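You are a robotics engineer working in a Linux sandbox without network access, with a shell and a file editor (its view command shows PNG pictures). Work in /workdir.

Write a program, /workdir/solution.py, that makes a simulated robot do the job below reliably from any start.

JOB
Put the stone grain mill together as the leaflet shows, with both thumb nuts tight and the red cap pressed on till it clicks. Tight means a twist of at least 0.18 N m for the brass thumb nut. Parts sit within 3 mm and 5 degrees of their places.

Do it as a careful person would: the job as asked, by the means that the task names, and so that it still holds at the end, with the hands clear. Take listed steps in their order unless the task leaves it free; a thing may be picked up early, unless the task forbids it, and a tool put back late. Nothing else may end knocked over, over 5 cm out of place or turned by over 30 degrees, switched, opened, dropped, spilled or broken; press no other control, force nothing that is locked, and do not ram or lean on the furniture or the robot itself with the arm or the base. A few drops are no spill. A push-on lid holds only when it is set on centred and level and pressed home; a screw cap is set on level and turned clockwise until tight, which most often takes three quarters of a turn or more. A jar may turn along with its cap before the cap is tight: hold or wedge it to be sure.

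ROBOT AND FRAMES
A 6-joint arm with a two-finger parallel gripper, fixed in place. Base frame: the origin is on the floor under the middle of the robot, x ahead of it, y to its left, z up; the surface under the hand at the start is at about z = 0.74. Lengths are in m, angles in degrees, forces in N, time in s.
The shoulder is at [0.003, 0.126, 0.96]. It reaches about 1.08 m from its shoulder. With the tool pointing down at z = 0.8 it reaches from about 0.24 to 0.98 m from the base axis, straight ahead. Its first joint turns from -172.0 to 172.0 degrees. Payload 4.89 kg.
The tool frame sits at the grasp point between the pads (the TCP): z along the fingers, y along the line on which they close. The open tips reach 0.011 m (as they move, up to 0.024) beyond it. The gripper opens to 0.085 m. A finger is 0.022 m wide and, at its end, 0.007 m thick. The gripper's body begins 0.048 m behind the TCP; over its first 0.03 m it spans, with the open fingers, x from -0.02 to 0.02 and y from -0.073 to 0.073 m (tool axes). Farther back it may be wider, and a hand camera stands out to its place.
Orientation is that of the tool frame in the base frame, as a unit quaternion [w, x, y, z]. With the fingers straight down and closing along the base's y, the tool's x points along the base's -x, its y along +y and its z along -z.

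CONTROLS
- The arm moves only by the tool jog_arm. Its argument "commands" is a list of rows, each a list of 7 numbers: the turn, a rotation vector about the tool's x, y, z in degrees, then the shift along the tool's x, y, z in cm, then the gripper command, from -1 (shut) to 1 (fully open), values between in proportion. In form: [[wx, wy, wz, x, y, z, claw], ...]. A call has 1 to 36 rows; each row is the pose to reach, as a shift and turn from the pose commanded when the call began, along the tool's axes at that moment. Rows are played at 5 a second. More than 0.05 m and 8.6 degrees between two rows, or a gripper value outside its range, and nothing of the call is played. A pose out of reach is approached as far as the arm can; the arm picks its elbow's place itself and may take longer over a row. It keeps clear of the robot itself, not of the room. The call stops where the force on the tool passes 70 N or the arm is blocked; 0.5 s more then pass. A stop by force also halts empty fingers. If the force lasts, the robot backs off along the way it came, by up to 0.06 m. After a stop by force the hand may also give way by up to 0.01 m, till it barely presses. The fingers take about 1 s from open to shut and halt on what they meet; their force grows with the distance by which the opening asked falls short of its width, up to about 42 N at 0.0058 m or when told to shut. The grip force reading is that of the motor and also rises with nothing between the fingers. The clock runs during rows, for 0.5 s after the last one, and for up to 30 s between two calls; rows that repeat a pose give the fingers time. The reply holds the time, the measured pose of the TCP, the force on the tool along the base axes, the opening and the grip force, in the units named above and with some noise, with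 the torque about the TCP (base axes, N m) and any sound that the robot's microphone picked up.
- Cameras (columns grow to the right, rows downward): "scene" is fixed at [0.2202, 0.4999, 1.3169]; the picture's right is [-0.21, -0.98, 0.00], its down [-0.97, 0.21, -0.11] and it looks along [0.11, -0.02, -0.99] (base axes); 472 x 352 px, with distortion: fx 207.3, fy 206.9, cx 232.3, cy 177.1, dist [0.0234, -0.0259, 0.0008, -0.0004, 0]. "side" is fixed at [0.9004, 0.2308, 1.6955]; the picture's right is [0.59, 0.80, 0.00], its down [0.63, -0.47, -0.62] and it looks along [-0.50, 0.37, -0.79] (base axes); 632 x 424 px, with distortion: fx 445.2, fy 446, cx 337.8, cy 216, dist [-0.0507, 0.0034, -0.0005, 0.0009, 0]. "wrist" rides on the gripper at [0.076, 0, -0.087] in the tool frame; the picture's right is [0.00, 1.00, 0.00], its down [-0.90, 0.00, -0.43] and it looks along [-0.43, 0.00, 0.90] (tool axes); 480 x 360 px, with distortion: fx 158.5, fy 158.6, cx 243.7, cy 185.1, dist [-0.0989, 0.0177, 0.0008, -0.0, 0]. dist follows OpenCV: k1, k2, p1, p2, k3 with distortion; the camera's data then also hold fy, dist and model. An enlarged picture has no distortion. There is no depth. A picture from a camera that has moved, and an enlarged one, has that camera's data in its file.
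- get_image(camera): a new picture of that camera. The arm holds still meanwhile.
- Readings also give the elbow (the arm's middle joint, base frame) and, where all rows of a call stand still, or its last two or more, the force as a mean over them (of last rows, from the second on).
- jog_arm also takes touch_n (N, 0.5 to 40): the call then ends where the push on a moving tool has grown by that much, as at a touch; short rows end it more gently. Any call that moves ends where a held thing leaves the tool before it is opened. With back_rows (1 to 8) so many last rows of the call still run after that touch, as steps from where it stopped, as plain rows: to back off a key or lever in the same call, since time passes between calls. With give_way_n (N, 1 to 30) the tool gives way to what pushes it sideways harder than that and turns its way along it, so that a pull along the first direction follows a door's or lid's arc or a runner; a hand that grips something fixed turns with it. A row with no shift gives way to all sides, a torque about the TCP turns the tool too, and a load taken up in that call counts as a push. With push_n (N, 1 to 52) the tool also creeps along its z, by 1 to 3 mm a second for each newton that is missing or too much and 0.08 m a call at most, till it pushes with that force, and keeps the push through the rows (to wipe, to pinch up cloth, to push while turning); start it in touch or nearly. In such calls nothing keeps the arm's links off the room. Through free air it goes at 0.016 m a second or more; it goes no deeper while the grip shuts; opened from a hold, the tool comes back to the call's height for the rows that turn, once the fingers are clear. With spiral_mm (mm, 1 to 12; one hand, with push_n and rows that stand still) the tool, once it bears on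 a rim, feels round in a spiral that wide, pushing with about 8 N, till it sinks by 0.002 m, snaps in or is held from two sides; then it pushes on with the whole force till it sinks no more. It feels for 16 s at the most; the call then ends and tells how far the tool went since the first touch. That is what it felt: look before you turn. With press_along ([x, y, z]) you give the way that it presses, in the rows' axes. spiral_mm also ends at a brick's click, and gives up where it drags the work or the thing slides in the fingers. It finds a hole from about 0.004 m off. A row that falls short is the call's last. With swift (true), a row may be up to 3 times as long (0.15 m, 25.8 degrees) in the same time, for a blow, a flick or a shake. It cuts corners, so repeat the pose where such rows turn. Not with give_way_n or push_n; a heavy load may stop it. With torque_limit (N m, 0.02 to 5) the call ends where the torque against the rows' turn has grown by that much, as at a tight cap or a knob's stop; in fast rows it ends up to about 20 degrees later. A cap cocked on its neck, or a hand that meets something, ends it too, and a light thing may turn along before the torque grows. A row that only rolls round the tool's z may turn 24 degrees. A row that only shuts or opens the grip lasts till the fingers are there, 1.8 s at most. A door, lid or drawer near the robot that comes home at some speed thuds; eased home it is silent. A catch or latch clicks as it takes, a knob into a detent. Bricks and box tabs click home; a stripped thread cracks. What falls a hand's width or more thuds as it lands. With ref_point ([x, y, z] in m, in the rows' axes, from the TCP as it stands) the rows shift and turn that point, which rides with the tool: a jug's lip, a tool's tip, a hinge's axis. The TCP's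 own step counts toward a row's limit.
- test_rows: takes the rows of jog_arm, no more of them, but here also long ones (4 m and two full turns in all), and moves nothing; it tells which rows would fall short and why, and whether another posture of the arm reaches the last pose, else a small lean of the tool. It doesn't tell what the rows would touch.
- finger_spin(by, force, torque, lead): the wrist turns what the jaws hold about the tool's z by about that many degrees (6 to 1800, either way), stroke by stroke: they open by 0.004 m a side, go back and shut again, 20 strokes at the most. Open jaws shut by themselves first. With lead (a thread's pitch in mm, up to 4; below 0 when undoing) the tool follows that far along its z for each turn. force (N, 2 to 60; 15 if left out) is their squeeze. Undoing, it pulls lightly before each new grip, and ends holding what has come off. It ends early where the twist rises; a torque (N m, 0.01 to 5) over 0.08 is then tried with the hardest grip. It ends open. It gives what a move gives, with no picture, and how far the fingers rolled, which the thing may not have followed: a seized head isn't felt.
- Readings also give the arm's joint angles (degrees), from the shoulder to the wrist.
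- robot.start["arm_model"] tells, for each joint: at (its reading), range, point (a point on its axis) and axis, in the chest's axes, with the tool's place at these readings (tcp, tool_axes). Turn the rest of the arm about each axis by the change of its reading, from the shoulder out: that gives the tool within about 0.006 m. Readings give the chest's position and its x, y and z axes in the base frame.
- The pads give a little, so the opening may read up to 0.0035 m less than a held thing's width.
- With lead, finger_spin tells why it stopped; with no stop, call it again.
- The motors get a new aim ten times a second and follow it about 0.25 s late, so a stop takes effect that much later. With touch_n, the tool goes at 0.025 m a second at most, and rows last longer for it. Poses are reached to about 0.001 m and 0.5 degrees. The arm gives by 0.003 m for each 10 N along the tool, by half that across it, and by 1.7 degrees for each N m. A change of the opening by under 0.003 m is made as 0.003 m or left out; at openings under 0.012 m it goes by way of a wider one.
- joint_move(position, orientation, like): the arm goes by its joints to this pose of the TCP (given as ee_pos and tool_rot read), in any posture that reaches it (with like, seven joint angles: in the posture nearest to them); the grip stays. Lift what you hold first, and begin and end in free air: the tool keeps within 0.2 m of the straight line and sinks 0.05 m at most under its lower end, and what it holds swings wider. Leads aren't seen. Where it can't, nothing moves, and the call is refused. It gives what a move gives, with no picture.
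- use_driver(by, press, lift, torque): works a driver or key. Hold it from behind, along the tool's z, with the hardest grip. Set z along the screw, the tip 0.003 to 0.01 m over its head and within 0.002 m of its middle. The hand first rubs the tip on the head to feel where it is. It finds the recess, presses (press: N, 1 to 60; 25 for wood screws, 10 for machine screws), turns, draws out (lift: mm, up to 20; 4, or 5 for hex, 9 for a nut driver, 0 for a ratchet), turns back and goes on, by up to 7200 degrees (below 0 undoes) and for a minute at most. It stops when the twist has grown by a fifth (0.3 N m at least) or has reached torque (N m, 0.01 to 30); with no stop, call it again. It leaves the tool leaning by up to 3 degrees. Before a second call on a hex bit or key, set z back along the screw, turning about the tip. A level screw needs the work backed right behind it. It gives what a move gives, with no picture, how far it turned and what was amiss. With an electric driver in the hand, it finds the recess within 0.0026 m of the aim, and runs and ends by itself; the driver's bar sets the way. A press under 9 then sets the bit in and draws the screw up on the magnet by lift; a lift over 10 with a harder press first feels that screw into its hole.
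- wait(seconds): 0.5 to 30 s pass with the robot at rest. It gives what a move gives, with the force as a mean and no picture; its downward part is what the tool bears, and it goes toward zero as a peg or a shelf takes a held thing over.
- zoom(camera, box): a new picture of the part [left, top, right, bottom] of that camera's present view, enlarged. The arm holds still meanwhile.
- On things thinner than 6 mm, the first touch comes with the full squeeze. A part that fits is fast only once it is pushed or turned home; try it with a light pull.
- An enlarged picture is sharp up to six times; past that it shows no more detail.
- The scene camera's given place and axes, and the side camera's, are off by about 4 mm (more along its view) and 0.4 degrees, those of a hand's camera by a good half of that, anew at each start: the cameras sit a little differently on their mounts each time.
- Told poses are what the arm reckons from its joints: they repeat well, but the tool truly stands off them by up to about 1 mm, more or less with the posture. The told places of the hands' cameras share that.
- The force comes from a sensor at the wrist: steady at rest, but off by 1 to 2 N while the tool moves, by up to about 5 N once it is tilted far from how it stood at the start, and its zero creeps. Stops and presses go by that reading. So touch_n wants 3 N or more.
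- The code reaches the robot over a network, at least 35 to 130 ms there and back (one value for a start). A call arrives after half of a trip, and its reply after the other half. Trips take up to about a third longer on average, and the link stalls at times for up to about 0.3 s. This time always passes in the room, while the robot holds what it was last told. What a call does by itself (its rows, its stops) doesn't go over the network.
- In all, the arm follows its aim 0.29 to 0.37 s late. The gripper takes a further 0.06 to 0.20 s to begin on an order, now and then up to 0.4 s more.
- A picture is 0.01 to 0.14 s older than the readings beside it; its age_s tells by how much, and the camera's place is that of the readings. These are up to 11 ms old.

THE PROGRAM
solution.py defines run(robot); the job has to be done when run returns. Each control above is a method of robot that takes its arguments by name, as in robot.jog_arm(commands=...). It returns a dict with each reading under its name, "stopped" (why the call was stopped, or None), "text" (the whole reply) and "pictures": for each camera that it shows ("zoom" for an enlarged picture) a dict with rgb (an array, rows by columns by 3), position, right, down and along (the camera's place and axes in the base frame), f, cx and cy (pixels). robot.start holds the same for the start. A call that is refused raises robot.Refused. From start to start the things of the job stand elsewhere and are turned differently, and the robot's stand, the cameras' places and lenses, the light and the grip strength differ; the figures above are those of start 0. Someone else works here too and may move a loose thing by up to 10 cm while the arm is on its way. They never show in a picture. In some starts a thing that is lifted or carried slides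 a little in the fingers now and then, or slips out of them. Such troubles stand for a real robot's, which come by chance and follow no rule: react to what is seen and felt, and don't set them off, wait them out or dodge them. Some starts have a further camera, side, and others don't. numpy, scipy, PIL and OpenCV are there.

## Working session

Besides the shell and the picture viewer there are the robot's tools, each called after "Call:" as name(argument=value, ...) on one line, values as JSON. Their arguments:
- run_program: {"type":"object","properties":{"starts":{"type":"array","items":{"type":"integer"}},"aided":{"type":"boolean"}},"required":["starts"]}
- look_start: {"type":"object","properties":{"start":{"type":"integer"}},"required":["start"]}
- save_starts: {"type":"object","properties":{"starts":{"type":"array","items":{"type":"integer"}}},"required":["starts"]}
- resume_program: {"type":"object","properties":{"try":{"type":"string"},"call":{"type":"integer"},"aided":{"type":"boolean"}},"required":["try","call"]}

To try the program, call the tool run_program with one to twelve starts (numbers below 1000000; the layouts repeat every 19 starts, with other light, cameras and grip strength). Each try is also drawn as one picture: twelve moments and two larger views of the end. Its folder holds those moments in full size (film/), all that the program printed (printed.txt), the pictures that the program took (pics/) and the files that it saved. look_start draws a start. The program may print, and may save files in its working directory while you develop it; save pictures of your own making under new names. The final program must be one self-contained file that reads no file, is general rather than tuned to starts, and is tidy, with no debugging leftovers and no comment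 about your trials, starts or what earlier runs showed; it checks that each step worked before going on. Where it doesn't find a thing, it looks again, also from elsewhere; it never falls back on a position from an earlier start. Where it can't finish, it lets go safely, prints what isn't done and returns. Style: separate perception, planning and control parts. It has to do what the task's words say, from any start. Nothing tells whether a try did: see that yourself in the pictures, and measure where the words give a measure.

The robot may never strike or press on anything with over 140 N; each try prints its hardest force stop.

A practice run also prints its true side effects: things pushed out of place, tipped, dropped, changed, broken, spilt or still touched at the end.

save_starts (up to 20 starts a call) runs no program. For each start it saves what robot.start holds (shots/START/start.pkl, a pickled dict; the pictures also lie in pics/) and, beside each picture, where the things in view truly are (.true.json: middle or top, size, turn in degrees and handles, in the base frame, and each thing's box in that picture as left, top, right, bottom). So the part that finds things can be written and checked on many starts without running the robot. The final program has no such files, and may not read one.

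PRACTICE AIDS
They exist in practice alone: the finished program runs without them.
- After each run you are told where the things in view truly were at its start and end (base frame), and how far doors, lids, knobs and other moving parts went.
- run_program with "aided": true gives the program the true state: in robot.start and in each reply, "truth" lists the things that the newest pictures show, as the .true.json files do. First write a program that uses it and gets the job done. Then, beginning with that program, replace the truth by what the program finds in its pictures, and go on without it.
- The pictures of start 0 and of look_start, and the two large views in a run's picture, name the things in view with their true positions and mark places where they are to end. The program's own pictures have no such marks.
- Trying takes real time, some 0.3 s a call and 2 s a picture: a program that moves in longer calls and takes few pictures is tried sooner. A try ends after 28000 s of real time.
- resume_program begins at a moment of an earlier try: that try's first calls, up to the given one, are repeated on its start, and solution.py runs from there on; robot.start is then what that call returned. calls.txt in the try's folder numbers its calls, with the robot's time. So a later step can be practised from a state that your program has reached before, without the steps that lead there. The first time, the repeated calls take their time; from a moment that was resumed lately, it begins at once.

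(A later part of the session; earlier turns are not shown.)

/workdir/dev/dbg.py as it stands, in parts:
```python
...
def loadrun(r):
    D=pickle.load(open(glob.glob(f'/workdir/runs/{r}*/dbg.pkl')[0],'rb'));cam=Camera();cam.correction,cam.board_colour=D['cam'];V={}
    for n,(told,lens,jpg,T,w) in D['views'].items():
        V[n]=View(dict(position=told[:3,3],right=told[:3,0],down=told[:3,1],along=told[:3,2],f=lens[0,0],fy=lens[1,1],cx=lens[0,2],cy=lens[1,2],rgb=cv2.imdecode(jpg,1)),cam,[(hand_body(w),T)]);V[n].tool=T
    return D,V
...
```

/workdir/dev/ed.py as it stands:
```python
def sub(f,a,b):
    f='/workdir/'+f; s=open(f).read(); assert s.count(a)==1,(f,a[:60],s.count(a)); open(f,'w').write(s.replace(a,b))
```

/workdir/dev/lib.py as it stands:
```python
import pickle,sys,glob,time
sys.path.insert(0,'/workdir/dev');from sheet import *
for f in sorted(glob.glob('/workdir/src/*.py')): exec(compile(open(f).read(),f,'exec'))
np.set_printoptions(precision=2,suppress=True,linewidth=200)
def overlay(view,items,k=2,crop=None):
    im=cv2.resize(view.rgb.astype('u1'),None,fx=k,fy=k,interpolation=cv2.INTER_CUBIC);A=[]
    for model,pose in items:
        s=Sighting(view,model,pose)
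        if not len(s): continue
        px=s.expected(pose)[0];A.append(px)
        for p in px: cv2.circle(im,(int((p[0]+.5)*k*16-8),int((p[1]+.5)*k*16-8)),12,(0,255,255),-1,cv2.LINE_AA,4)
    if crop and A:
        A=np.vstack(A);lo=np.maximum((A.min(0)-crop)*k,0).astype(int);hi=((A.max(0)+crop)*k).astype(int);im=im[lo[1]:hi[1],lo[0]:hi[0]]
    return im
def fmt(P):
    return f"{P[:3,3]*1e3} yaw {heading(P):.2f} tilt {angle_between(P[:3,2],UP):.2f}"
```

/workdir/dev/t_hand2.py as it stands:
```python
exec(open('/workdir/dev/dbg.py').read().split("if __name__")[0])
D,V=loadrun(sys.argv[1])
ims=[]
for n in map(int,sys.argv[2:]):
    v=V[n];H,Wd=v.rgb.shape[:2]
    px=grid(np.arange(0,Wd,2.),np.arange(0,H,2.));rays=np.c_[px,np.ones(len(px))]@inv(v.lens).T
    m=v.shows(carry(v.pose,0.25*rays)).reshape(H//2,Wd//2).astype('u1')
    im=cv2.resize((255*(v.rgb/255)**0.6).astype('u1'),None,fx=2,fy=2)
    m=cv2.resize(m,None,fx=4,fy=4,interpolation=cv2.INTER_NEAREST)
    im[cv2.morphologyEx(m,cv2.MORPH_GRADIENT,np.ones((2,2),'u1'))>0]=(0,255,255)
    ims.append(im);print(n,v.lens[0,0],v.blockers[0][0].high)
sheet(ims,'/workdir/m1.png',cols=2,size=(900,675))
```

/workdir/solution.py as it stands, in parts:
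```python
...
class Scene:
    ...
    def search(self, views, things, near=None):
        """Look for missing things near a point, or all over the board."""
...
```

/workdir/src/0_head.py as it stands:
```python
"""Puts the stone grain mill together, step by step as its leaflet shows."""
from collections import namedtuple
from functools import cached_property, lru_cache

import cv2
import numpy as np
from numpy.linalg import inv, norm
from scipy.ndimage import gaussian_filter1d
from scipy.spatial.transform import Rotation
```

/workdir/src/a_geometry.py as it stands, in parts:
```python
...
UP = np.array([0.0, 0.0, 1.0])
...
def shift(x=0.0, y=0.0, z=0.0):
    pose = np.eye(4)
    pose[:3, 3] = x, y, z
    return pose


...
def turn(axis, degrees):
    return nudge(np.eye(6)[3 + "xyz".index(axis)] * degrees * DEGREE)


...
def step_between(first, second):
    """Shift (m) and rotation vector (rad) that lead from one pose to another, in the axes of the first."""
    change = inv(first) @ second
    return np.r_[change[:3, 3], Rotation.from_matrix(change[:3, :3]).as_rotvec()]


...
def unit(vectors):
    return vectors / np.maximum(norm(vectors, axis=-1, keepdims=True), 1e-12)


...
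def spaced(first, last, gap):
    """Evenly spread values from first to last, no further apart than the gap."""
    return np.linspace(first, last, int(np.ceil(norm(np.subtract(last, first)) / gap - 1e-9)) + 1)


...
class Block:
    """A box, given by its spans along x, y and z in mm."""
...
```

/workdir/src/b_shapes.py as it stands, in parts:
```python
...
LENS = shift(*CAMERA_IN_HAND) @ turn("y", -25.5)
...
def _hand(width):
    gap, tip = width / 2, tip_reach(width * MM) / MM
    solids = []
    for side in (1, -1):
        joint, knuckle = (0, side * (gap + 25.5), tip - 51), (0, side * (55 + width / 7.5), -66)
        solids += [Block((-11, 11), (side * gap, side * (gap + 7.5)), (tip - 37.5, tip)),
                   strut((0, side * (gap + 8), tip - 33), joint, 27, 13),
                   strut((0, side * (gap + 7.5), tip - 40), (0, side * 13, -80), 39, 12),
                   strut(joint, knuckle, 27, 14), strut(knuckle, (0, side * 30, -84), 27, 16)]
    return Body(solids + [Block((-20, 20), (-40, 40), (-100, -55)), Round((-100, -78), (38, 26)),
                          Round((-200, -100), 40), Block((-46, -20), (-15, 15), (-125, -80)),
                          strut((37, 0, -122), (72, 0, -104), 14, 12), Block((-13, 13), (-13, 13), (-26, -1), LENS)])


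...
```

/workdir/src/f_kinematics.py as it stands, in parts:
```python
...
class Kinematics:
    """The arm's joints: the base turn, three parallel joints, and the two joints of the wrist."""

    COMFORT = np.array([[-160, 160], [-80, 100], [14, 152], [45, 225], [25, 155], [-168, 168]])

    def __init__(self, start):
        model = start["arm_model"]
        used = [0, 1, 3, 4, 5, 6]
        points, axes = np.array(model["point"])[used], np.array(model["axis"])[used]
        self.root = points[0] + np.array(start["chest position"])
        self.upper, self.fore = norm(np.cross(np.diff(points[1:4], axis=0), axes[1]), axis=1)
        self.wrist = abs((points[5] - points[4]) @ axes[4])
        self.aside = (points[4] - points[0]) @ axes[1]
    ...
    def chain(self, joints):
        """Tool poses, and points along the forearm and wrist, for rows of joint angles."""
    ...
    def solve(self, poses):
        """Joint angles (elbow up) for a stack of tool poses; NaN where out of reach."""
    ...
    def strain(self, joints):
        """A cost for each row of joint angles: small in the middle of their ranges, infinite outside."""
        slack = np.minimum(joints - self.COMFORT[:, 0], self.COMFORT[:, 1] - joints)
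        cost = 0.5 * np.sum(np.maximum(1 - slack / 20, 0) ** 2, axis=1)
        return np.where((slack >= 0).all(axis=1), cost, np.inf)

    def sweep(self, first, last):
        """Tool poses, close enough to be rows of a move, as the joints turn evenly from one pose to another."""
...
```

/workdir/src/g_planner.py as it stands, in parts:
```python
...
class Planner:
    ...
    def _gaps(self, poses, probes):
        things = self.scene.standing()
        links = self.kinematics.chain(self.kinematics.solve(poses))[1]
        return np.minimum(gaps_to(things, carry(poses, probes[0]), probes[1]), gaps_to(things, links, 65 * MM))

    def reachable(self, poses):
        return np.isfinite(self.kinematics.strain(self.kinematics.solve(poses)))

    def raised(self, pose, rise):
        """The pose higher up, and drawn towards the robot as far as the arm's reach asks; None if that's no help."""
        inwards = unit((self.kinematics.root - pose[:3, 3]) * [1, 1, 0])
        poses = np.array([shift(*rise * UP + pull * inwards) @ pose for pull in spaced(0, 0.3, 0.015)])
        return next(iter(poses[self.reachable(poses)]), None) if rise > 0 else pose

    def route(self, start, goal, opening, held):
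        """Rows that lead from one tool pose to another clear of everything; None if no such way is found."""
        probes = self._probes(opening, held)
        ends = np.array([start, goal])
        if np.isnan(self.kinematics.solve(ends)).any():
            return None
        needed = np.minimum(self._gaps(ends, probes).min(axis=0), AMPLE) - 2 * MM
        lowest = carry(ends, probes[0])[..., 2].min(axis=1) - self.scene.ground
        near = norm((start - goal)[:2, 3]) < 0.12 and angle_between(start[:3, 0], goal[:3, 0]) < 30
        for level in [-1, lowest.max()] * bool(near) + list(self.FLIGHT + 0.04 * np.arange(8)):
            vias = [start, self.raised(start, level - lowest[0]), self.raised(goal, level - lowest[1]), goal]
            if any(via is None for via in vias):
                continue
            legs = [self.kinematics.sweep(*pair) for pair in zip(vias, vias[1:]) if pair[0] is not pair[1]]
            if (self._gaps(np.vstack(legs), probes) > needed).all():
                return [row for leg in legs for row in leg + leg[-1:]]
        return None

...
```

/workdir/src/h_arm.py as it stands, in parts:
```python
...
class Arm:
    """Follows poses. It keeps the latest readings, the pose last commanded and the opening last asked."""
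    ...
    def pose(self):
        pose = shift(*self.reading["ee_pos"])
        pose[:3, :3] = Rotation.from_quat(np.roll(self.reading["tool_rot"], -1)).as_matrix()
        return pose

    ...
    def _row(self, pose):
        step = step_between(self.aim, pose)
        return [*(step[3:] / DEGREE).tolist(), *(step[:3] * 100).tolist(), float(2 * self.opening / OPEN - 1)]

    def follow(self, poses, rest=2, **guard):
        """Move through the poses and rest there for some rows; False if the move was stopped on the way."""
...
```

View /workdir/m1.png

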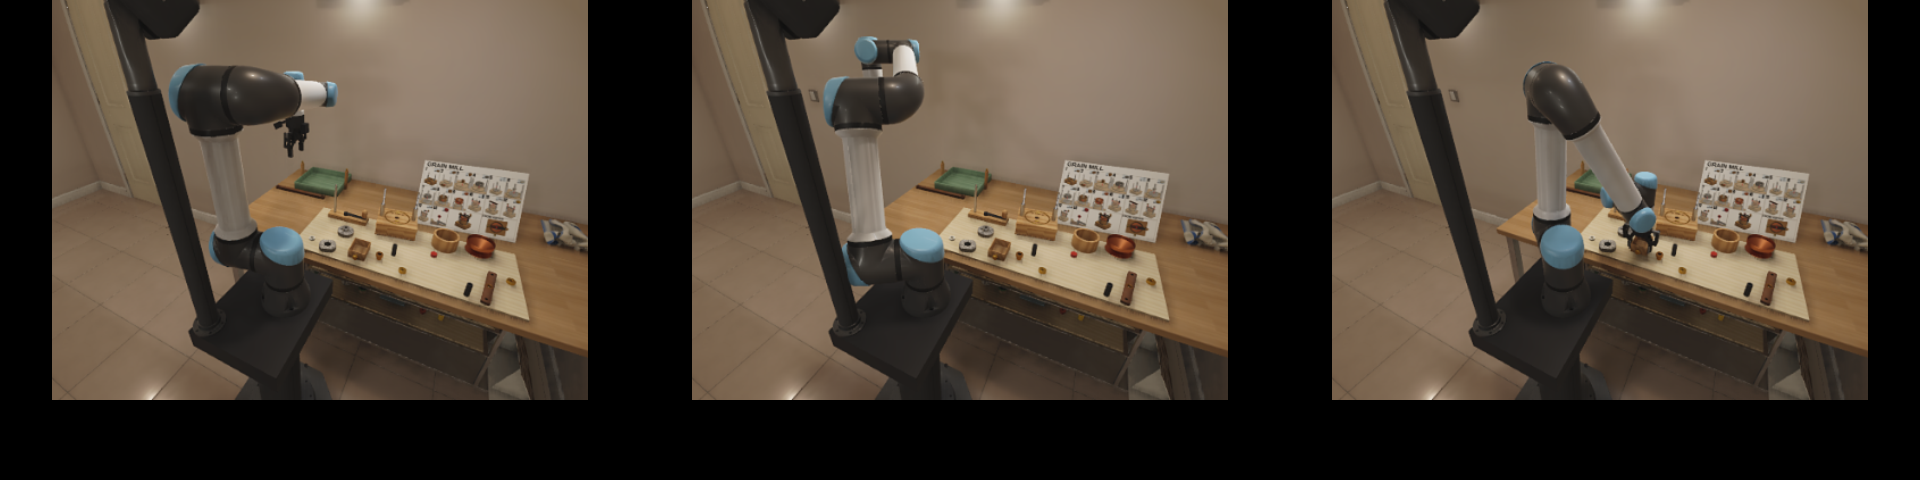

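```bash
cd /workdir && cat > dev/x7.py <<'E'

import pickle,re
np.set_printoptions(precision=2, suppress=True, linewidth=200)
def run(robot):
    arm=Arm(robot); K=Kinematics(robot.start); out=[]
    def test(J):
        P=K.chain(np.array(J,float))[0]
        try: return robot.test_rows(commands=[arm._row(p) for p in P])['text']
        except robot.Refused as e: return 'REF '+str(e)
    j0=K.solve([arm.pose])[0]
    H=[45,10,90,100,90,0]
    arm.follow(K.sweep(arm.pose,K.chain(np.array([H],float))[0][0]))
    print(test([[b,10,90,100,90,0] for b in range(50,170,10)]))
    for lift in range(-45,81,10):
        el=100 if lift<40 else 60
        lead=[[45,l,el,l+el,90,0] for l in np.linspace(10,lift,4)] if lift>-10 else [[-40,10,el,10+el,90,0]]+[[-40,l,el,l+el,90,0] for l in np.linspace(0,lift,3)]
        b0=lead[-1][0]; J=lead+[[b,lift,el,lift+el,90,0] for b in np.arange(b0,b0+124,4)]
        t=test(J); m=re.search(r'rows? (\d+)',t)
        print(lift,J[int(m.group(1))-1] if m else None,t[:150])
    for j1 in (-20,20,45,70,100):
        J=[[j1,20,100,120,90,0]]+[[j1,l,100,l+100,90,0] for l in range(10,-60,-2)]
        t=test(J); m=re.search(r'rows? (\d+)',t); print('J1',j1,J[int(m.group(1))-1] if m else None,t[:110])
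    for lift,lean in ((-10,0),(10,0),(30,0),(10,30),(10,-30),(10,-50),(30,-50)):
      for roll in (0,90,165):
        J=[[20,lift,110,lift+110+lean,90,roll*k] for k in (0.5,1)]+[[20,lift,e,lift+e+lean,90,roll] for e in range(112,164,2)]
        t=test(J); m=re.search(r'rows? (\d+)',t); print('elbow',lift,lean,roll,J[int(m.group(1))-1][2] if m else None,re.findall(r': (the[^;]*)',t)[:1])
E
cat src/0_head.py src/a_geometry.py src/b_shapes.py src/c_vision.py src/f_kinematics.py src/h_arm.py dev/x7.py > solution.py
```

```text
(no output)
```

Call:
run_program(starts=[7], aided=true)

```text
start 7: the program ran to its end; ended at 10 s after 41 calls; force stops 0; side effects: none; picture: runs/018_start7/film.png
truly, at the start (base frame, m): beech mill stand middle [0.282, 0.584, 0.851], turned -172.0 degrees; bronze bush middle [0.266, 0.353, 0.765], turned 30.0 degrees; flat-sided bed stone middle [0.058, 0.327, 0.762], turned -163.0 degrees; steel spindle middle [-0.008, 0.57, 0.84], turned 0.0 degrees; white spacer ring middle [-0.025, 0.351, 0.756], turned 173.0 degrees; round runner stone middle [0.09, 0.455, 0.768], turned 0.0 degrees; beech casing middle [0.488, 0.55, 0.781], turned -179.0 degrees; copper hopper middle [0.614, 0.57, 0.778], turned -178.0 degrees; dark bridge bar middle [0.642, 0.368, 0.758], turned 80.0 degrees; black crank middle [0.094, 0.57, 0.789], turned 0.0 degrees; flour catcher middle [0.185, 0.345, 0.77], turned 0.0 degrees; black sleeve middle [0.573, 0.304, 0.777], turned 178.0 degrees; black sleeve middle [0.312, 0.401, 0.777], turned -127.0 degrees; brass thumb nut middle [0.361, 0.317, 0.759], turned -92.0 degrees; brass thumb nut middle [0.712, 0.427, 0.759], turned -35.0 degrees; red spindle cap middle [0.456,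 0.464, 0.759], turned 82.0 degrees
truly, at the end (base frame, m): beech mill stand middle [0.282, 0.584, 0.851], turned -172.0 degrees; bronze bush middle [0.266, 0.353, 0.765], turned 30.0 degrees; flat-sided bed stone middle [0.058, 0.327, 0.762], turned -163.0 degrees; steel spindle middle [-0.008, 0.57, 0.84], turned 0.0 degrees; white spacer ring middle [-0.025, 0.351, 0.756], turned 173.0 degrees; round runner stone middle [0.09, 0.455, 0.768], turned 0.0 degrees; beech casing middle [0.488, 0.55, 0.781], turned -179.0 degrees; copper hopper middle [0.614, 0.57, 0.778], turned -178.0 degrees; dark bridge bar middle [0.642, 0.368, 0.758], turned 80.0 degrees; black crank middle [0.094, 0.57, 0.789], turned 0.0 degrees; flour catcher middle [0.185, 0.345, 0.77], turned 0.0 degrees; black sleeve middle [0.573, 0.304, 0.777], turned 178.0 degrees; black sleeve middle [0.312, 0.401, 0.777], turned -127.0 degrees; brass thumb nut middle [0.361, 0.317, 0.759], turned -92.0 degrees; brass thumb nut middle [0.712, 0.427, 0.759], turned -35.0 degrees; red spindle cap middle [0.456, 0.464, 0.759], turned 82.0 degrees
d meet the robot's body; short by 0.039 m and 4.0 degrees; no clear 
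35 [np.int64(129), 35, 100, 135, 90, 0] would fall short: row 26, 27, 28, 29, 30, 31, 32, 33, 34, 35 (row 26: the arm would meet the robot's body; short by 0.047 m and 4.0 degrees; no clear 
45 [np.int64(125), 45, 60, 105, 90, 0] would fall short: row 25, 26, 27, 28, 29, 30, 31, 32, 33, 34, 35 (row 25: the arm would meet the robot's body; short by 0.011 m and 1.0 degrees; no cl
55 [np.int64(125), 55, 60, 115, 90, 0] would fall short: row 25, 26, 27, 28, 29, 30, 31, 32, 33, 34, 35 (row 25: the arm would meet the robot's body; short by 0.02 m and 1.0 degrees; no cle
65 [np.int64(125), 65, 60, 125, 90, 0] would fall short: row 25, 26, 27, 28, 29, 30, 31, 32, 33, 34, 35 (row 25: the arm would meet the robot's body; short by 0.026 m and 2.0 degrees; no cl
75 [np.int64(125), 75, 60, 135, 90, 0] would fall short: row 25, 26, 27, 28, 29, 30, 31, 32, 33, 34, 35 (row 25: the arm would meet the robot's body; short by 0.031 m and 2.0 degrees; no cl
J1 -20 None every row is in reach
J1 20 None every row is in reach
J1 45 [45, -18, 100, 82, 90, 0] would fall short: row 16, 17, 18, 19, 20, 21, 22, 23, 24, 25, 26, 27, 28, 29, 30, 31, 32, 33, 34, 35, 36 (row 
J1 70 [70, -18, 100, 82, 90, 0] would fall short: row 16, 17, 18, 19, 20, 21, 22, 23, 24, 25, 26, 27, 28, 29, 30, 31, 32, 33, 34, 35, 36 (row 
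J1 100 [100, -8, 100, 92, 90, 0] would fall short: row 11, 12, 13, 14, 15, 16, 17, 18, 19, 20, 21, 22, 23, 24, 25, 26, 27, 28, 29, 30, 31, 32, 
elbow -10 0 0 160 ["the arm would meet the robot's body"]
elbow -10 0 90 160 ["the arm would meet the robot's body"]
elbow -10 0 165 110 []
elbow 10 0 0 162 ["the arm would meet the robot's body"]
elbow 10 0 90 162 ["the arm would meet the robot's body"]
elbow 10 0 165 110 []
elbow 30 0 0 160 ["the arm would meet the robot's body"]
elbow 30 0 90 160 ["the arm would meet the robot's body"]
elbow 30 0 165 110 []
elbow 10 30 0 160 ["the arm would meet the robot's body"]
elbow 10 30 90 160 ["the arm would meet the robot's body"]
elbow 10 30 165 110 []
elbow 10 -30 0 154 ["the arm would meet the robot's body"]
elbow 10 -30 90 160 ["the arm would meet the robot's body"]
elbow 10 -30 165 110 []
elbow 10 -50 0 142 ["the arm would meet the robot's body"]
elbow 10 -50 90 154 ["the arm would meet the robot's body"]
elbow 10 -50 165 110 []
elbow 30 -50 0 146 ["the arm would meet the robot's body"]
elbow 30 -50 90 152 ["the arm would meet the robot's body"]
elbow 30 -50 165 110 []
```

```bash
cd /workdir && cut -c1-420 runs/018_start7/printed.txt | head -20
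```

```text
would fall short: row 9, 10, 11, 12 (row 9: the arm would meet the robot's body; short by 0.057 m and 5.0 degrees; another posture of the arm reaches the last pose)
-45 [np.int64(32), -45, 100, 55, 90, 0] would fall short: row 23, 24, 25, 26, 27, 28, 29, 30, 31, 32, 33, 34, 35 (row 23: the arm would meet the robot's body; short by 0.009 m and 3.0 degree
-35 [np.int64(32), -35, 100, 65, 90, 0] would fall short: row 23, 24, 25, 26, 27, 28, 29, 30, 31, 32, 33, 34, 35 (row 23: the arm would meet the robot's body; short by 0.019 m and 4.0 degree
-25 [np.int64(36), -25, 100, 75, 90, 0] would fall short: row 24, 25, 26, 27, 28, 29, 30, 31, 32, 33, 34, 35 (row 24: the arm would meet the robot's body; short by 0.023 m and 4.0 degrees; a
-15 [np.int64(76), -15, 100, 85, 90, 0] would fall short: row 34, 35 (row 34: the arm would meet the robot's body; short by 0.025 m and 4.0 degrees; another posture of the arm reaches the la
-5 [np.int64(105), -5, 100, 95, 90, 0] would fall short: row 20, 21, 22, 23, 24, 25, 26, 27, 28, 29, 30, 31, 32, 33, 34, 35 (row 20: the arm would meet the robot's body; short by 0.023 m an
5 [np.int64(125), 5, 100, 105, 90, 0] would fall short: row 25, 26, 27, 28, 29, 30, 31, 32, 33, 34, 35 (row 25: the arm would meet the robot's body; short by 0.022 m and 2.0 degrees; anoth
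15 [np.int64(129), 15, 100, 115, 90, 0] would fall short: row 26, 27, 28, 29, 30, 31, 32, 33, 34, 35 (row 26: the arm would meet the robot's body; short by 0.032 m and 3.0 degrees; no clear 
25 [np.int64(129), 25, 100, 125, 90, 0] would fall short: row 26, 27, 28, 29, 30, 31, 32, 33, 34, 35 (row 26: the arm would meet the robot's body; short by 0.039 m and 4.0 degrees; no clear 
35 [np.int64(129), 35, 100, 135, 90, 0] would fall short: row 26, 27, 28, 29, 30, 31, 32, 33, 34, 35 (row 26: the arm would meet the robot's body; short by 0.047 m and 4.0 degrees; no clear 
45 [np.int64(125), 45, 60, 105, 90, 0] would fall short: row 25, 26, 27, 28, 29, 30, 31, 32, 33, 34, 35 (row 25: the arm would meet the robot's body; short by 0.011 m and 1.0 degrees; no cl
55 [np.int64(125), 55, 60, 115, 90, 0] would fall short: row 25, 26, 27, 28, 29, 30, 31, 32, 33, 34, 35 (row 25: the arm would meet the robot's body; short by 0.02 m and 1.0 degrees; no cle
65 [np.int64(125), 65, 60, 125, 90, 0] would fall short: row 25, 26, 27, 28, 29, 30, 31, 32, 33, 34, 35 (row 25: the arm would meet the robot's body; short by 0.026 m and 2.0 degrees; no cl
75 [np.int64(125), 75, 60, 135, 90, 0] would fall short: row 25, 26, 27, 28, 29, 30, 31, 32, 33, 34, 35 (row 25: the arm would meet the robot's body; short by 0.031 m and 2.0 degrees; no cl
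J1 -20 None every row is in reach
J1 20 None every row is in reach
J1 45 [45, -18, 100, 82, 90, 0] would fall short: row 16, 17, 18, 19, 20, 21, 22, 23, 24, 25, 26, 27, 28, 29, 30, 31, 32, 33, 34, 35, 36 (row 
J1 70 [70, -18, 100, 82, 90, 0] would fall short: row 16, 17, 18, 19, 20, 21, 22, 23, 24, 25, 26, 27, 28, 29, 30, 31, 32, 33, 34, 35, 36 (row 
J1 100 [100, -8, 100, 92, 90, 0] would fall short: row 11, 12, 13, 14, 15, 16, 17, 18, 19, 20, 21, 22, 23, 24, 25, 26, 27, 28, 29, 30, 31, 32, 
elbow -10 0 0 160 ["the arm would meet the robot's body"]
```

```bash
cd /workdir
python3 - <<'E'
exec(open('/workdir/dev/ed.py').read())
sub('src/f_kinematics.py','''    COMFORT = np.array([[-160, 160], [-80, 100], [14, 152], [45, 225], [25, 155], [-168, 168]])
''','''    COMFORT = np.array([[-100, 118], [-50, 100], [14, 152], [45, 225], [25, 155], [-168, 168]])
    # The robot's mast stands behind the arm: base turns, and how far the upper arm may lean back at them.
    MAST = (20, 26, 70, 100, 118), (-50, -13, -12, -3, 5)
''')
sub('src/f_kinematics.py','''        slack = np.minimum(joints - self.COMFORT[:, 0], self.COMFORT[:, 1] - joints)
''','''        base, lift, elbow, pitch = joints.T[:4]
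        tucked = 152 - 0.7 * (lift + elbow - pitch - 30) - elbow
        slack = np.c_[np.minimum(joints - self.COMFORT[:, 0], self.COMFORT[:, 1] - joints),
                      2 * (lift - np.interp(base, *self.MAST)), 2 * tucked]
''')
sub('src/g_planner.py','''        """The pose higher up, and drawn towards the robot as far as the arm's reach asks; None if that's no help."""
        inwards = unit((self.kinematics.root - pose[:3, 3]) * [1, 1, 0])
        poses = np.array([shift(*rise * UP + pull * inwards) @ pose for pull in spaced(0, 0.3, 0.015)])
''','''        """The pose higher up, and as much nearer or farther as the arm's reach asks; None if that's no help."""
        inwards = unit((self.kinematics.root - pose[:3, 3]) * [1, 1, 0])
        poses = np.array([shift(*rise * UP + pull * inwards) @ pose for pull in sorted(spaced(-0.3, 0.3, 0.015), key=abs)])
''')
sub('src/g_planner.py','''            if (self._gaps(np.vstack(legs), probes) > needed).all():''','''            poses = np.vstack(legs)
            if self.reachable(poses[1:]).all() and (self._gaps(poses, probes) > needed).all():''')
E
sed -n 1,200p runs/017_start3/printed.txt | cut -c1-150 | grep -v "see \(runner\|spindle\) .*#\(220\|148\)" | sed -n 5,70p; python3 dev/dbg.py 017_start3 227-232 256-260
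```

```text
do ['flour catcher'] #32 t=72
pick ['flour catcher'] #32 t=72
    see flour catcher #37 e0.64 p0.58 s0.82 d[-0.44 -0.09 -0.37 -0.04 -0.29 -0.07]
  held flour catcher w 68.0 lean -8 F [-0.5  -0.08 -1.14]
    see stand #48 e0.72 p0.72 s0.59 d[-0.33  0.33  0.1  -0.   -0.01  0.04]
    see flour catcher #49 e0.56 p0.69 s0.77 d[-0.25  0.16 -0.16  0.29 -0.01  0.01]
  trim err [0.39 0.83 0.63] [-0.16  0.33  0.05]
    #55 jog_ar [5] touch at[   0.13 -114.06    9.68] F=[-0.3 -0.1 -0.7] T=[-0.01 -0.06 -0.02] w=68.0 
    #58 jog_ar [5] touch at[   1.03 -114.      9.38] F=[-0.7 -0.3 -1.1] T=[-0.07 -0.12 -0.05] w=68.0 
    #61 jog_ar [5] touch at[  -0.63 -113.79    9.88] F=[-0.4 -0.3 -0.8] T=[-0.06 -0.1  -0.04] w=68.0 
    #64 jog_ar [5] touch at[  -0.01 -113.88   10.28] F=[-0.6 -0.8 -0.6] T=[ 0.01 -0.09 -0.03] w=68.0 
    #67 jog_ar [5] touch at[   0.1  -111.62    8.68] F=[-0.7 -0.7 -0.9] T=[ 0.02 -0.11 -0.03] w=68.0 
    #70 jog_ar [5] touch at[   1.06 -113.58    8.78] F=[-0.2 -0.4 -0.8] T=[ 0.02 -0.05  0.  ] w=68.0 
    #73 jog_ar [5] touch at[  -0.37 -113.54    9.08] F=[-0.4 -0.9 -0.6] T=[ 0.   -0.06 -0.04] w=68.0 
    #76 jog_ar [5] touch at[  -0.69 -113.49    9.68] F=[-0.6 -0.9 -0.8] T=[ 0.01 -0.1  -0.03] w=68.0 
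    #79 jog_ar [5] touch at[   0.34 -111.27    7.18] F=[-0.4 -0.2 -0.2] T=[-0.12 -0.1  -0.05] w=68.0 
    #82 jog_ar [5] touch at[   1.2  -113.26   10.08] F=[-0.7 -0.4 -0.6] T=[-0.02 -0.12 -0.03] w=68.0 
  TRUE flour catcher [ -0.2 -33.5  26. ] foot 8 yaw 0.0 tilt 0 | stand [0.311, 0.712, 0.851] -10.0
do ['bronze bush'] #94 t=193
pick ['bronze bush'] #94 t=193
    see bronze bush #100 e0.64 p0.49 s0.92 d[-0.09  0.63  0.1   0.09 -0.06 -0.79]
  held bronze bush w 27.6 lean 0 F [-0.6   0.   -0.84]
    see stand #113 e0.75 p0.81 s0.77 d[ 0.32  0.72 -0.04  0.07 -0.07 -0.08]
    see bronze bush #114 e0.56 p0.24 s0.89 d[ 0.04 -0.6  -0.1  -0.03  0.04 -0.  ]
  trim err [ 0.01  0.36 -0.16] [ 0.3  -0.17 -0.35]
  LOWER bronze bush gap -1.0 in stand [-0.48  0.26 47.04] yaw 20.4 tilt 0.3 F [-0.7  -0.55  2.19]
  TRUE bronze bush [ 0.  0. 61.] foot 48 yaw -126.0 tilt 0 | stand [0.311, 0.712, 0.851] -10.0
do ['bed stone'] #120 t=240
pick ['bed stone'] #120 t=240
  review missing ['white ring']
    see bed stone #126 e0.64 p0.62 s0.77 d[ 0.09  0.72  0.12 -0.35 -0.18  1.34]
!!! SETBACK things aren't where they were #126
find_missing [] #127 t=254
  cam [ 1.47  0.23  5.67 -0.23  0.27 -0.22] stand [311.65 710.86 751.58] yaw -10.2 tilt 0.1 missing []
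pick ['bed stone'] #133 t=264
    see bed stone #138 e0.64 p0.63 s0.77 d[ 0.06  0.31 -0.13  0.13 -0.26 -0.32]
  held bed stone w 72.0 lean -0 F [-0.22  0.15 -2.1 ]
    see stand #150 e0.68 p0.78 s0.56 d[-0.04 -0.02  0.32 -0.02  0.01 -0.02]
    see bed stone #151 e0.61 p0.36 s0.75 d[ 0.59  0.01 -0.02  0.19 -0.17 -0.36]
  trim err [-0.   -0.08 -0.27] [-0.23 -0.03  0.01]
    #155 jog_ar [5] touch at[ 0.07  0.14 60.83] F=[-0.7  0.4  0.2] T=[-0.08 -0.15  0.01] w=72.0 
  LOWER bed stone gap -1.2 in stand [ 0.1   0.1  60.83] yaw -0.0 tilt 0.1 F [-0.7  0.4  0.2]
  TRUE flat-sided bed stone [ 0.2 -1.  72. ] foot 62 yaw 0.0 tilt 0 | stand [0.311, 0.712, 0.851] -10.0
do ['spindle'] #158 t=310
pick ['spindle'] #158 t=310
    see spindle #164 e0.55 p0.96 s0.80 d[ 0.14  2.06  0.92  0.7   0.01 -2.21]
    see spindle #164 e0.53 p0.96 s0.80 d[ -0.01   0.01   0.21   0.14  -0.01 -21.76]
    see spindle #164 e0.45 p0.96 s0.80 d[-1.   -1.42  0.3  -0.79  0.99 23.12]
    see spindle #164 e0.52 p0.96 s0.81 d[-0.81 -1.   -0.12 -0.57  0.55 15.7 ]
  held spindle w 9.7 lean -0 F [-0.63  0.04 -1.74]
    see stand #177 e0.65 p0.73 s0.98 d[-0.12 -0.18 -0.28  0.04  0.02  0.06]
    see bronze bush #177 e0.72 p0.33 s0.71 d[-0.13 -0.77 -0.22 -0.03  0.01  0.  ]
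    see spindle #178 e0.57 p0.85 s0.61 d[ 0.59  0.4  -0.29 -0.11 -0.36  0.13]
  trim err [0.24 0.26 0.03] [-0.08 -0.1   0.18]
  LOWER spindle gap -1.0 in stand [ 0.22  0.56 53.04] yaw -0.2 tilt 0.3 F [0.34 1.45 1.93]
  TRUE steel spindle [  0.2  -1.  138. ] foot 54 yaw -1.0 tilt 0 | stand [0.311, 0.712, 0.851] -10.0
do ['white ring'] #185 t=358
pick ['white ring'] #185 t=358
    see white ring #191 e0.74 p0.26 s0.89 d[-0.66  0.59 -1.09 -0.4  -0.06 -2.26]
  held white ring w 23.9 lean 48 F [ 1.05  1.03 -0.49]
    see stand #204 e0.65 p0.60 s0.68 d[ 0.74 -0.25  2.05 -0.07 -0.02 -0.01]
    see spindle #204 e0.61 p0.87 s0.81 d[ 0.07 -0.25 -2.37  0.14 -0.08  1.08]
    see white ring #205 e0.72 p0.31 s0.81 d[-0.54  1.93 -1.11  0.86  0.38  0.17]
  trim err [0.08 0.18 0.25] [-0.34  0.42 -0.13]
  LOWER white ring gap 0.1 in stand [ 0.53 -0.35 83.64] yaw -169.3 tilt 0.5 F [-1.02 -0.78  1.1 ]
  TRUE steel spindle [  0.2  -1.  138. ] foot 54 yaw -1.0 tilt 0 | stand [0.311, 0.712, 0.851] -10.0
```

View /workdir/m1.png

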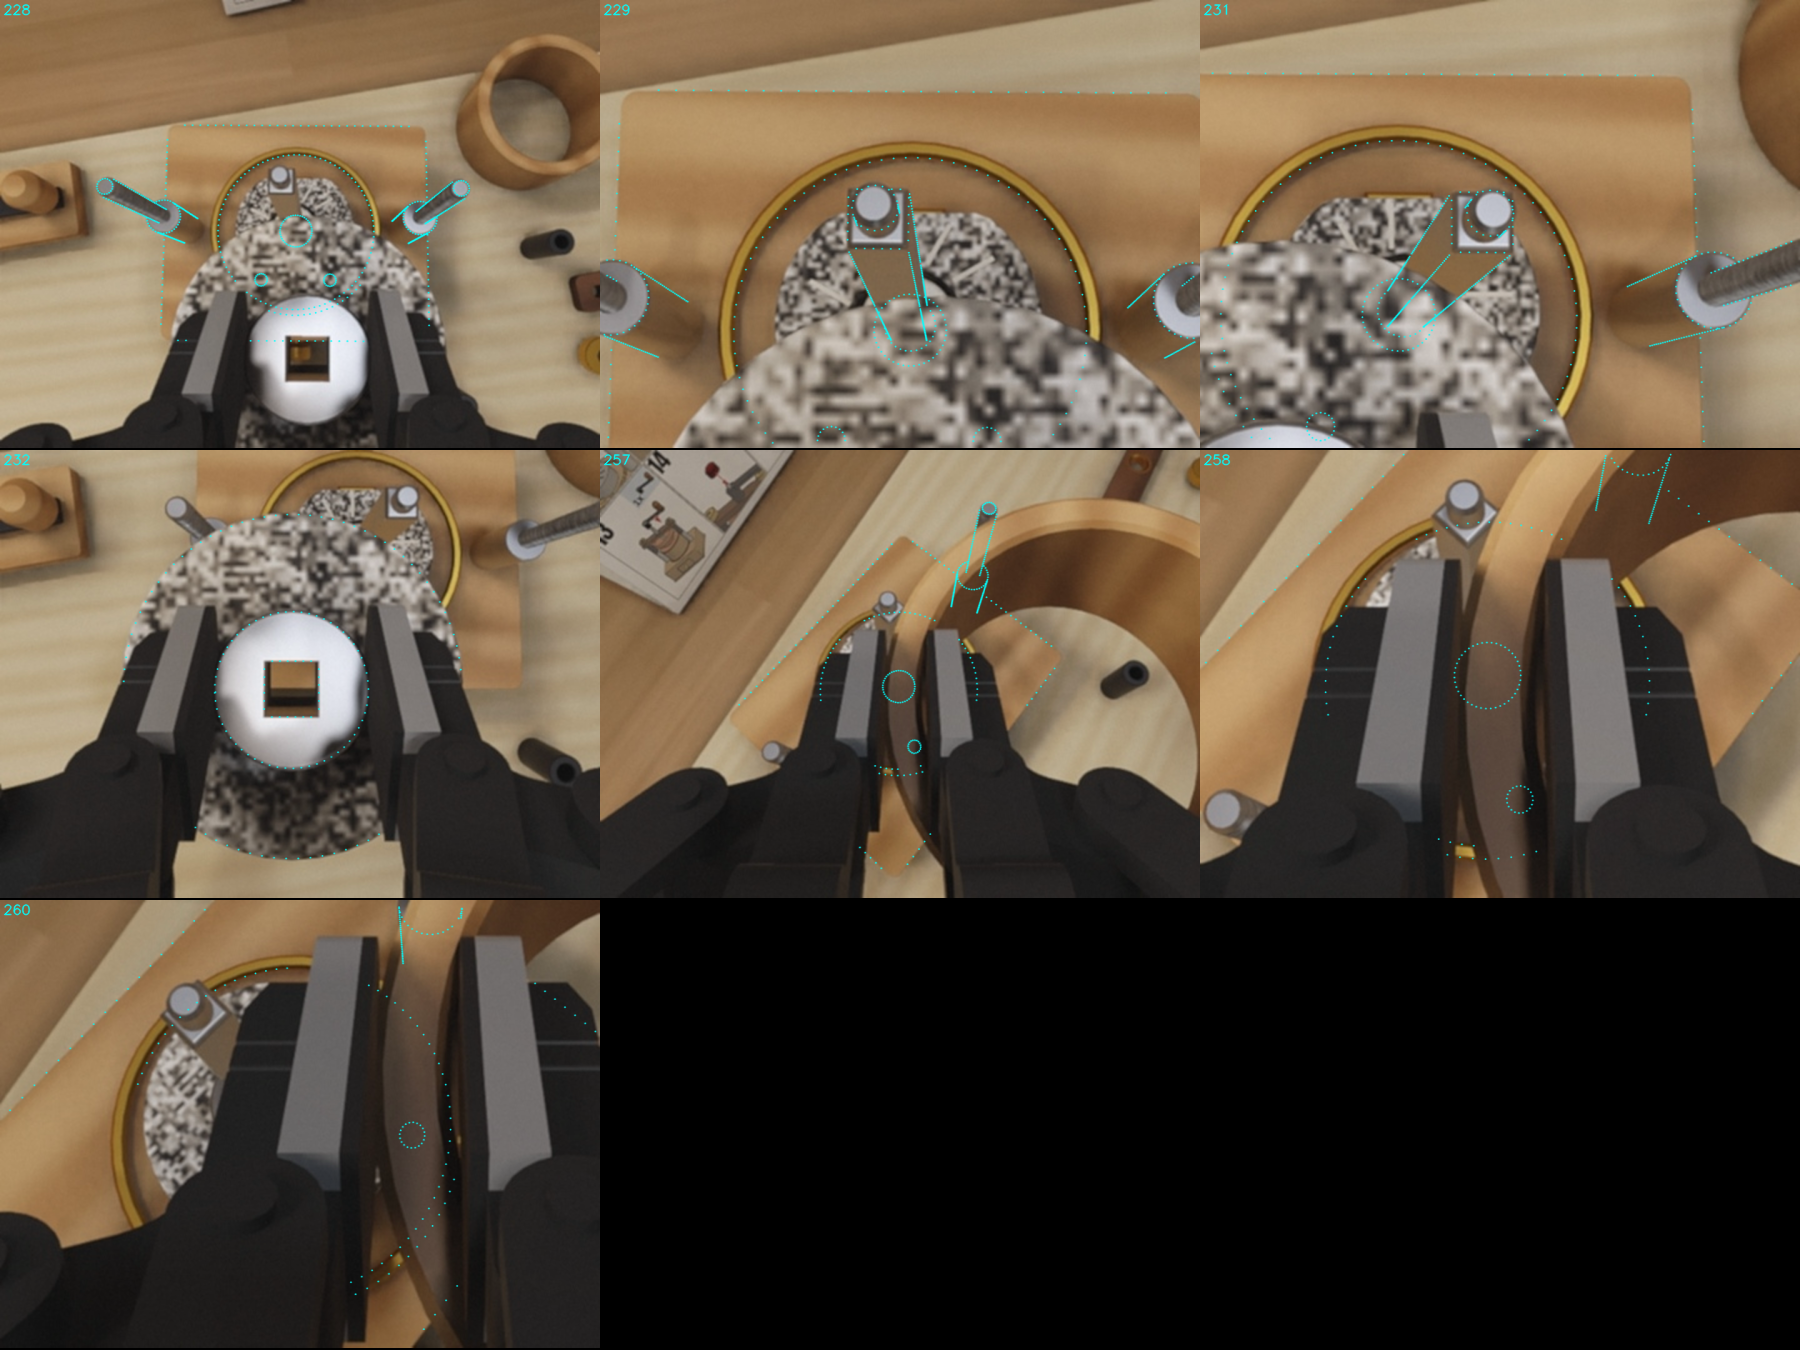

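```bash
cd /workdir && python3 - <<'E'
exec(open('/workdir/dev/ed.py').read())
sub('src/b_shapes.py','''(tip - 37.5, tip)),
''','''(tip - 37.5, tip)),
                   Block((-8, 8), (side * gap, side * (gap + 14)), (tip - 37.5, tip - 7)),
''')
E
python3 dev/t_hand2.py 017_start3 260 232 49 37; cat dev/dims.py; cat dev/surveys.py
```

```text
260 878.1 [0.1  0.06 0.02]
232 507.4 [0.1  0.07 0.02]
49 309.0 [0.1  0.07 0.02]
37 136.9 [0.1  0.07 0.01]
exec(open('/workdir/dev/lib.py').read())
def fit_dims(builder,par,groups,fixed=(),iters=8,spans=(6,5,4,3,2,2,1.5,1.5)):
    """groups: list of [pose, views, spread]"""
    par=dict(par);names=[k for k in par if k not in fixed];p0=dict(par)
    for span in spans:
        M=builder(**par);n=len(names);N=n+6*len(groups)
        A=np.zeros((N,N));b=np.zeros(N)
        for i,k in enumerate(names): A[i,i]+=1/2.**2;b[i]-=(par[k]-p0[k])/2.**2
        Ms=[builder(**dict(par,**{k:par[k]+1e-3})) for k in names]
        for gi,(P,views,spread) in enumerate(groups):
            o=n+6*gi;A[o:o+6,o:o+6]+=np.diag(np.array(spread,float)**-2.)
            for v in views:
                s=Sighting(v,M,P)
                if len(s)<10: continue
                eye=carry(inv(P),v.eye);allp=M.edges_from(eye)[0];mask=v.shows(carry(P,allp),[(M.body,P)])
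                s.seek(P,span);m=s.misses(P);J=np.zeros((N,len(s)));keep=s.points
                for i,Mi in enumerate(Ms):
                    q=Mi.edges_from(eye)[0]
                    if len(q)==len(allp): s.points=q[mask];J[i]=(s.misses(P)-m)/1e-3
                s.points=keep
                for i in range(6): J[o+i]=(s.misses(P@nudge(np.eye(6)[i]*1e-5))-m)/1e-5
                w=s.weights/(1+(m/span)**2)**2*0.3/0.25
                A+=(J*w)@J.T;b-=(J*w)@m
        x=np.linalg.solve(A,b);C=np.sqrt(np.diag(inv(A)))
        for i,k in enumerate(names): par[k]+=x[i]
        for gi,g in enumerate(groups): g[0]=g[0]@nudge(x[n+6*gi:n+6*gi+6])
    print(builder.__name__,' '.join(f'{k}={par[k]:.2f}'+('' if C[i]<0.15 else f'(~{C[i]:.1f})') for i,k in enumerate(names)))
    return builder(**par)
D=pickle.load(open('runs/007_start4/data.pkl','rb'))
cam=Camera();cam.correction,PS=pickle.load(open('dev/cal4.pkl','rb'))
S2=pickle.load(open('runs/006_start2/side.pkl','rb'));SV2=pickle.load(open('runs/006_start2/survey.pkl','rb'))
cam2=Camera()
def truth_pose(t,off=(0,0,0)):
    return shift(t['centre'][0],t['centre'][1],0.752)@turn('z',t['yaw'])@shift(*np.array(off)*MM)
def groups(name,off=(0,0,0),yaw=1e-5):
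    G=[]
    for (n,i),ps in D['views'].items():
        if n==name: G.append([truth_pose(D['truth'][i],off),[View(p,cam) for p in ps],[.01,.01,1e-6,1e-6,1e-6,yaw]])
    return G
def side(name,M,off=(0,0,0),yaw=1e-5):
    G=[]
    for (n,i,px),p in S2.items():
        if n==name:
            v=View(p,cam2);P=truth_pose(SV2['T'][i],off)
            P,s=fit(M,P,[v],[.004,.004,.004,1e-5,1e-5,yaw],reach=0.005)
            G.append([P,[v],[.01,.01,.01,1e-6,1e-6,yaw]])
    return G
exec(open('/workdir/dev/lib.py').read())
from truths import truths
TR=truths()
NAMES={'beech mill stand':STAND,'bronze bush':BUSH,'flat-sided bed stone':BED,'steel spindle':SPINDLE,'white spacer ring':RING,'round runner stone':RUNNER,'beech casing':CASING,'copper hopper':HOPPER,'dark bridge bar':BRIDGE,'black crank':CRANK,'flour catcher':DRAWER,'black sleeve':SLEEVE,'brass thumb nut':NUT,'red spindle cap':CAP}
FILES={int(f.split('start')[1].split('/')[0])%19:f for f in sorted(glob.glob('/workdir/runs/01[012]_start*/survey.pkl'))}
def load(s):
    S=pickle.load(open(FILES[s],'rb'));cam=Camera();V={}
    for t,p,T,w in S['P']: V.setdefault(t,[]).append(View(p,cam,[(hand_body(w),T)]))
    return S,cam,V
def true_pose(t):
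    M=NAMES[t['name']];R=turn('z',t['yaw'])
    if t['tilt']>45: R=R@turn('x',t['tilt'])
    elif M is CRANK: R=R@turn('y',t['tilt'])
    return M,shift(*t['centre'])@R@shift(*-M.body.middle)
```

View /workdir/m1.png

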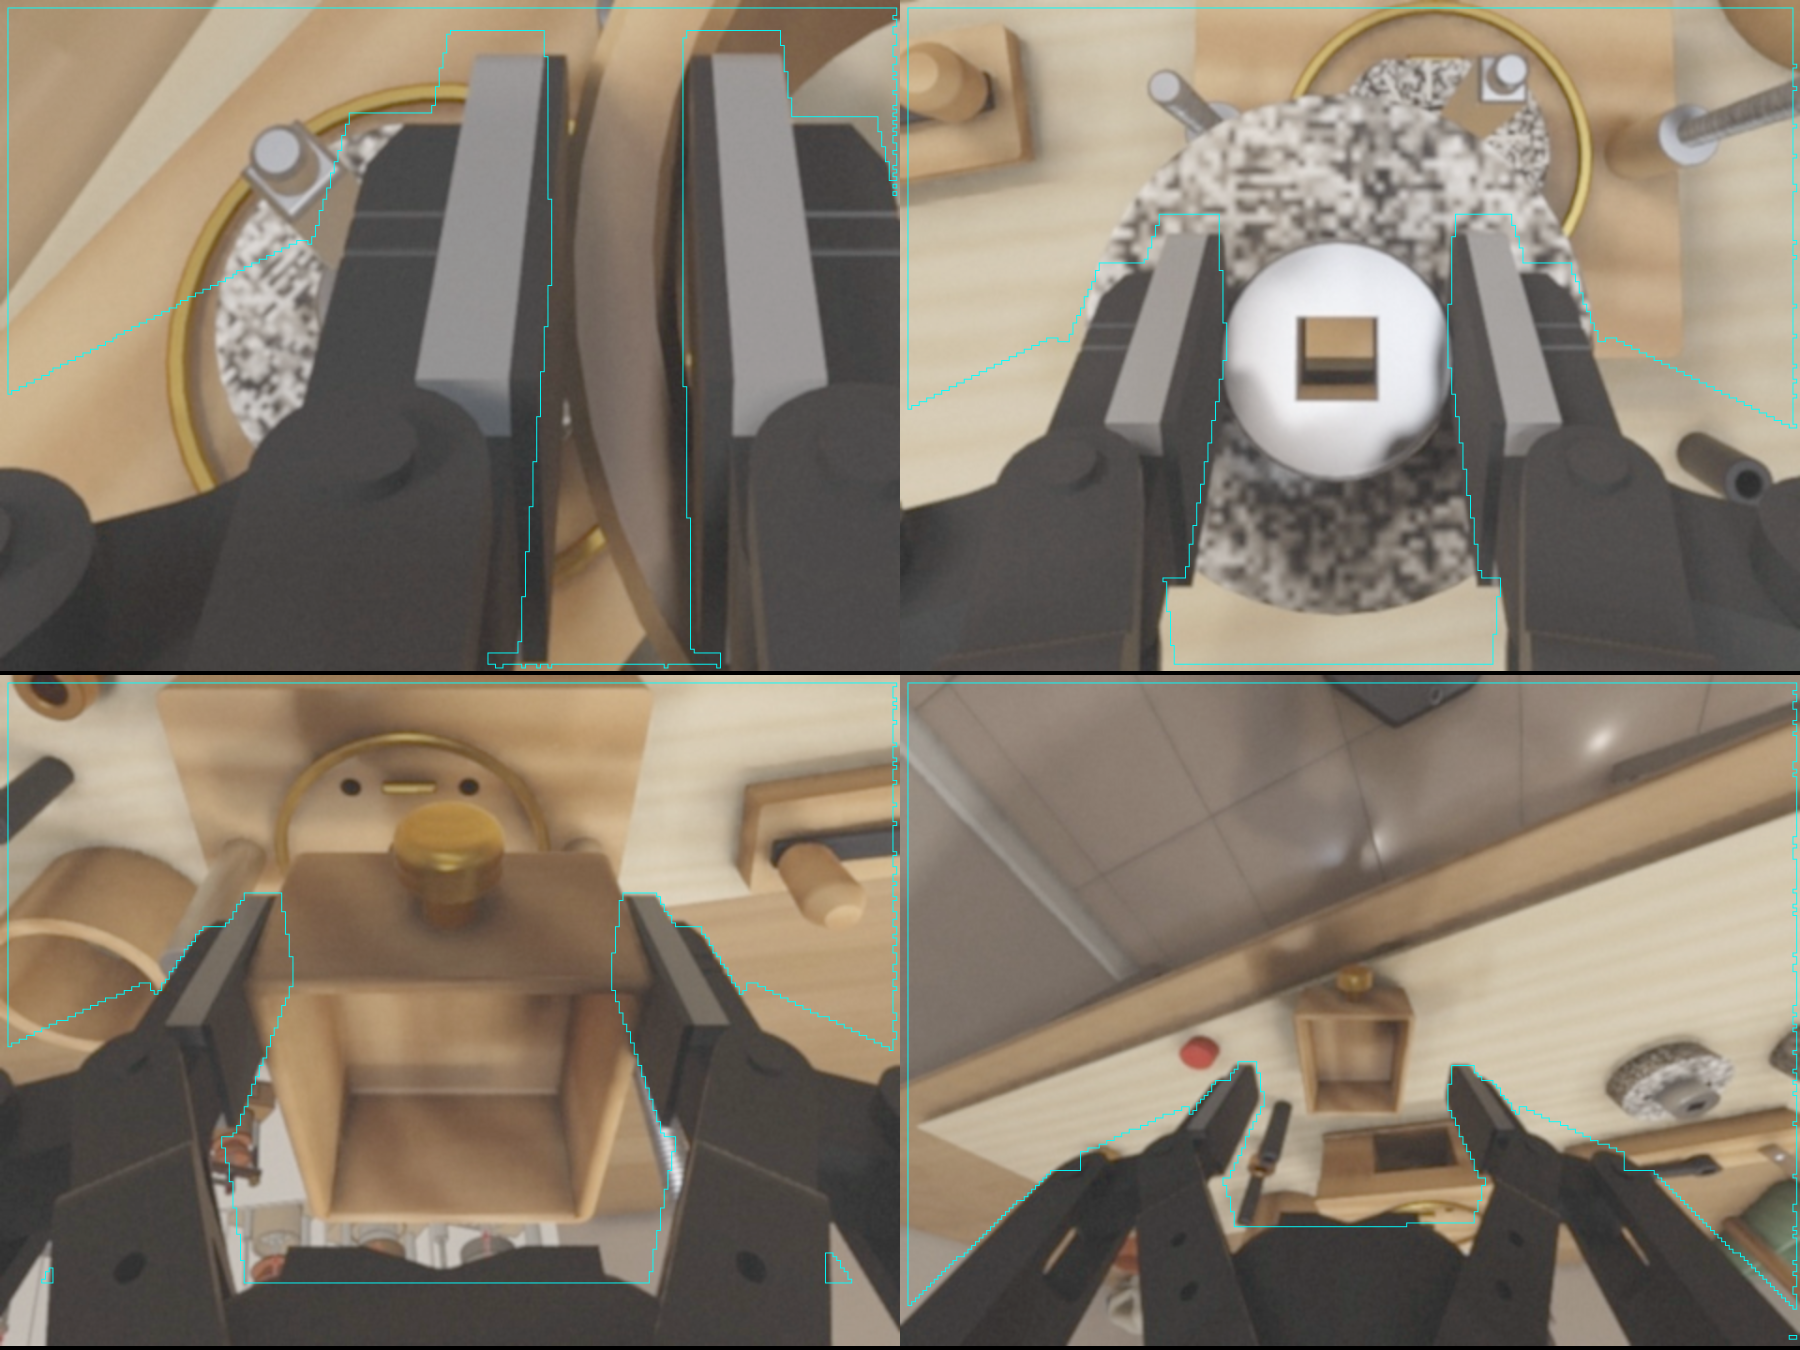

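```bash
cd /workdir && python3 - <<'E'
exec(open('/workdir/dev/ed.py').read())
sub('src/b_shapes.py','joint, 27, 13),','joint, 17, 13),')
E
python3 dev/t_hand2.py 017_start3 114 178 205 151; python3 - <<'E'
exec(open('/workdir/dev/dbg.py').read().split("if __name__")[0])
D,V=loadrun('017_start3')
for n in (49,114,151,178,205,232,260): print(n,D['views'][n][4],step_between(LENS@turn('z',90),inv(V[n].tool)@V[n].told)*[1e3,1e3,1e3,57,57,57])
E
```

```text
114 829.0 [0.1  0.07 0.02]
178 337.8 [0.1  0.06 0.02]
205 943.4 [0.1  0.06 0.02]
151 455.4 [0.1  0.07 0.02]
49 0.068 [ 0.18 -0.92 -0.05  0.03 -0.11  0.13]
114 0.0276 [-0.62 -0.65  0.31  0.02 -0.04  0.08]
151 0.072 [-0.73 -0.12  0.39  0.03 -0.06  0.01]
178 0.0097 [-0.29 -0.74  0.91  0.08 -0.04  0.16]
205 0.0239 [ 0.08  1.11 -0.2  -0.    0.09  0.08]
232 0.03 [0.08 1.38 0.46 0.01 0.05 0.22]
260 0.0101 [0.78 0.69 0.28 0.03 0.04 0.02]
```

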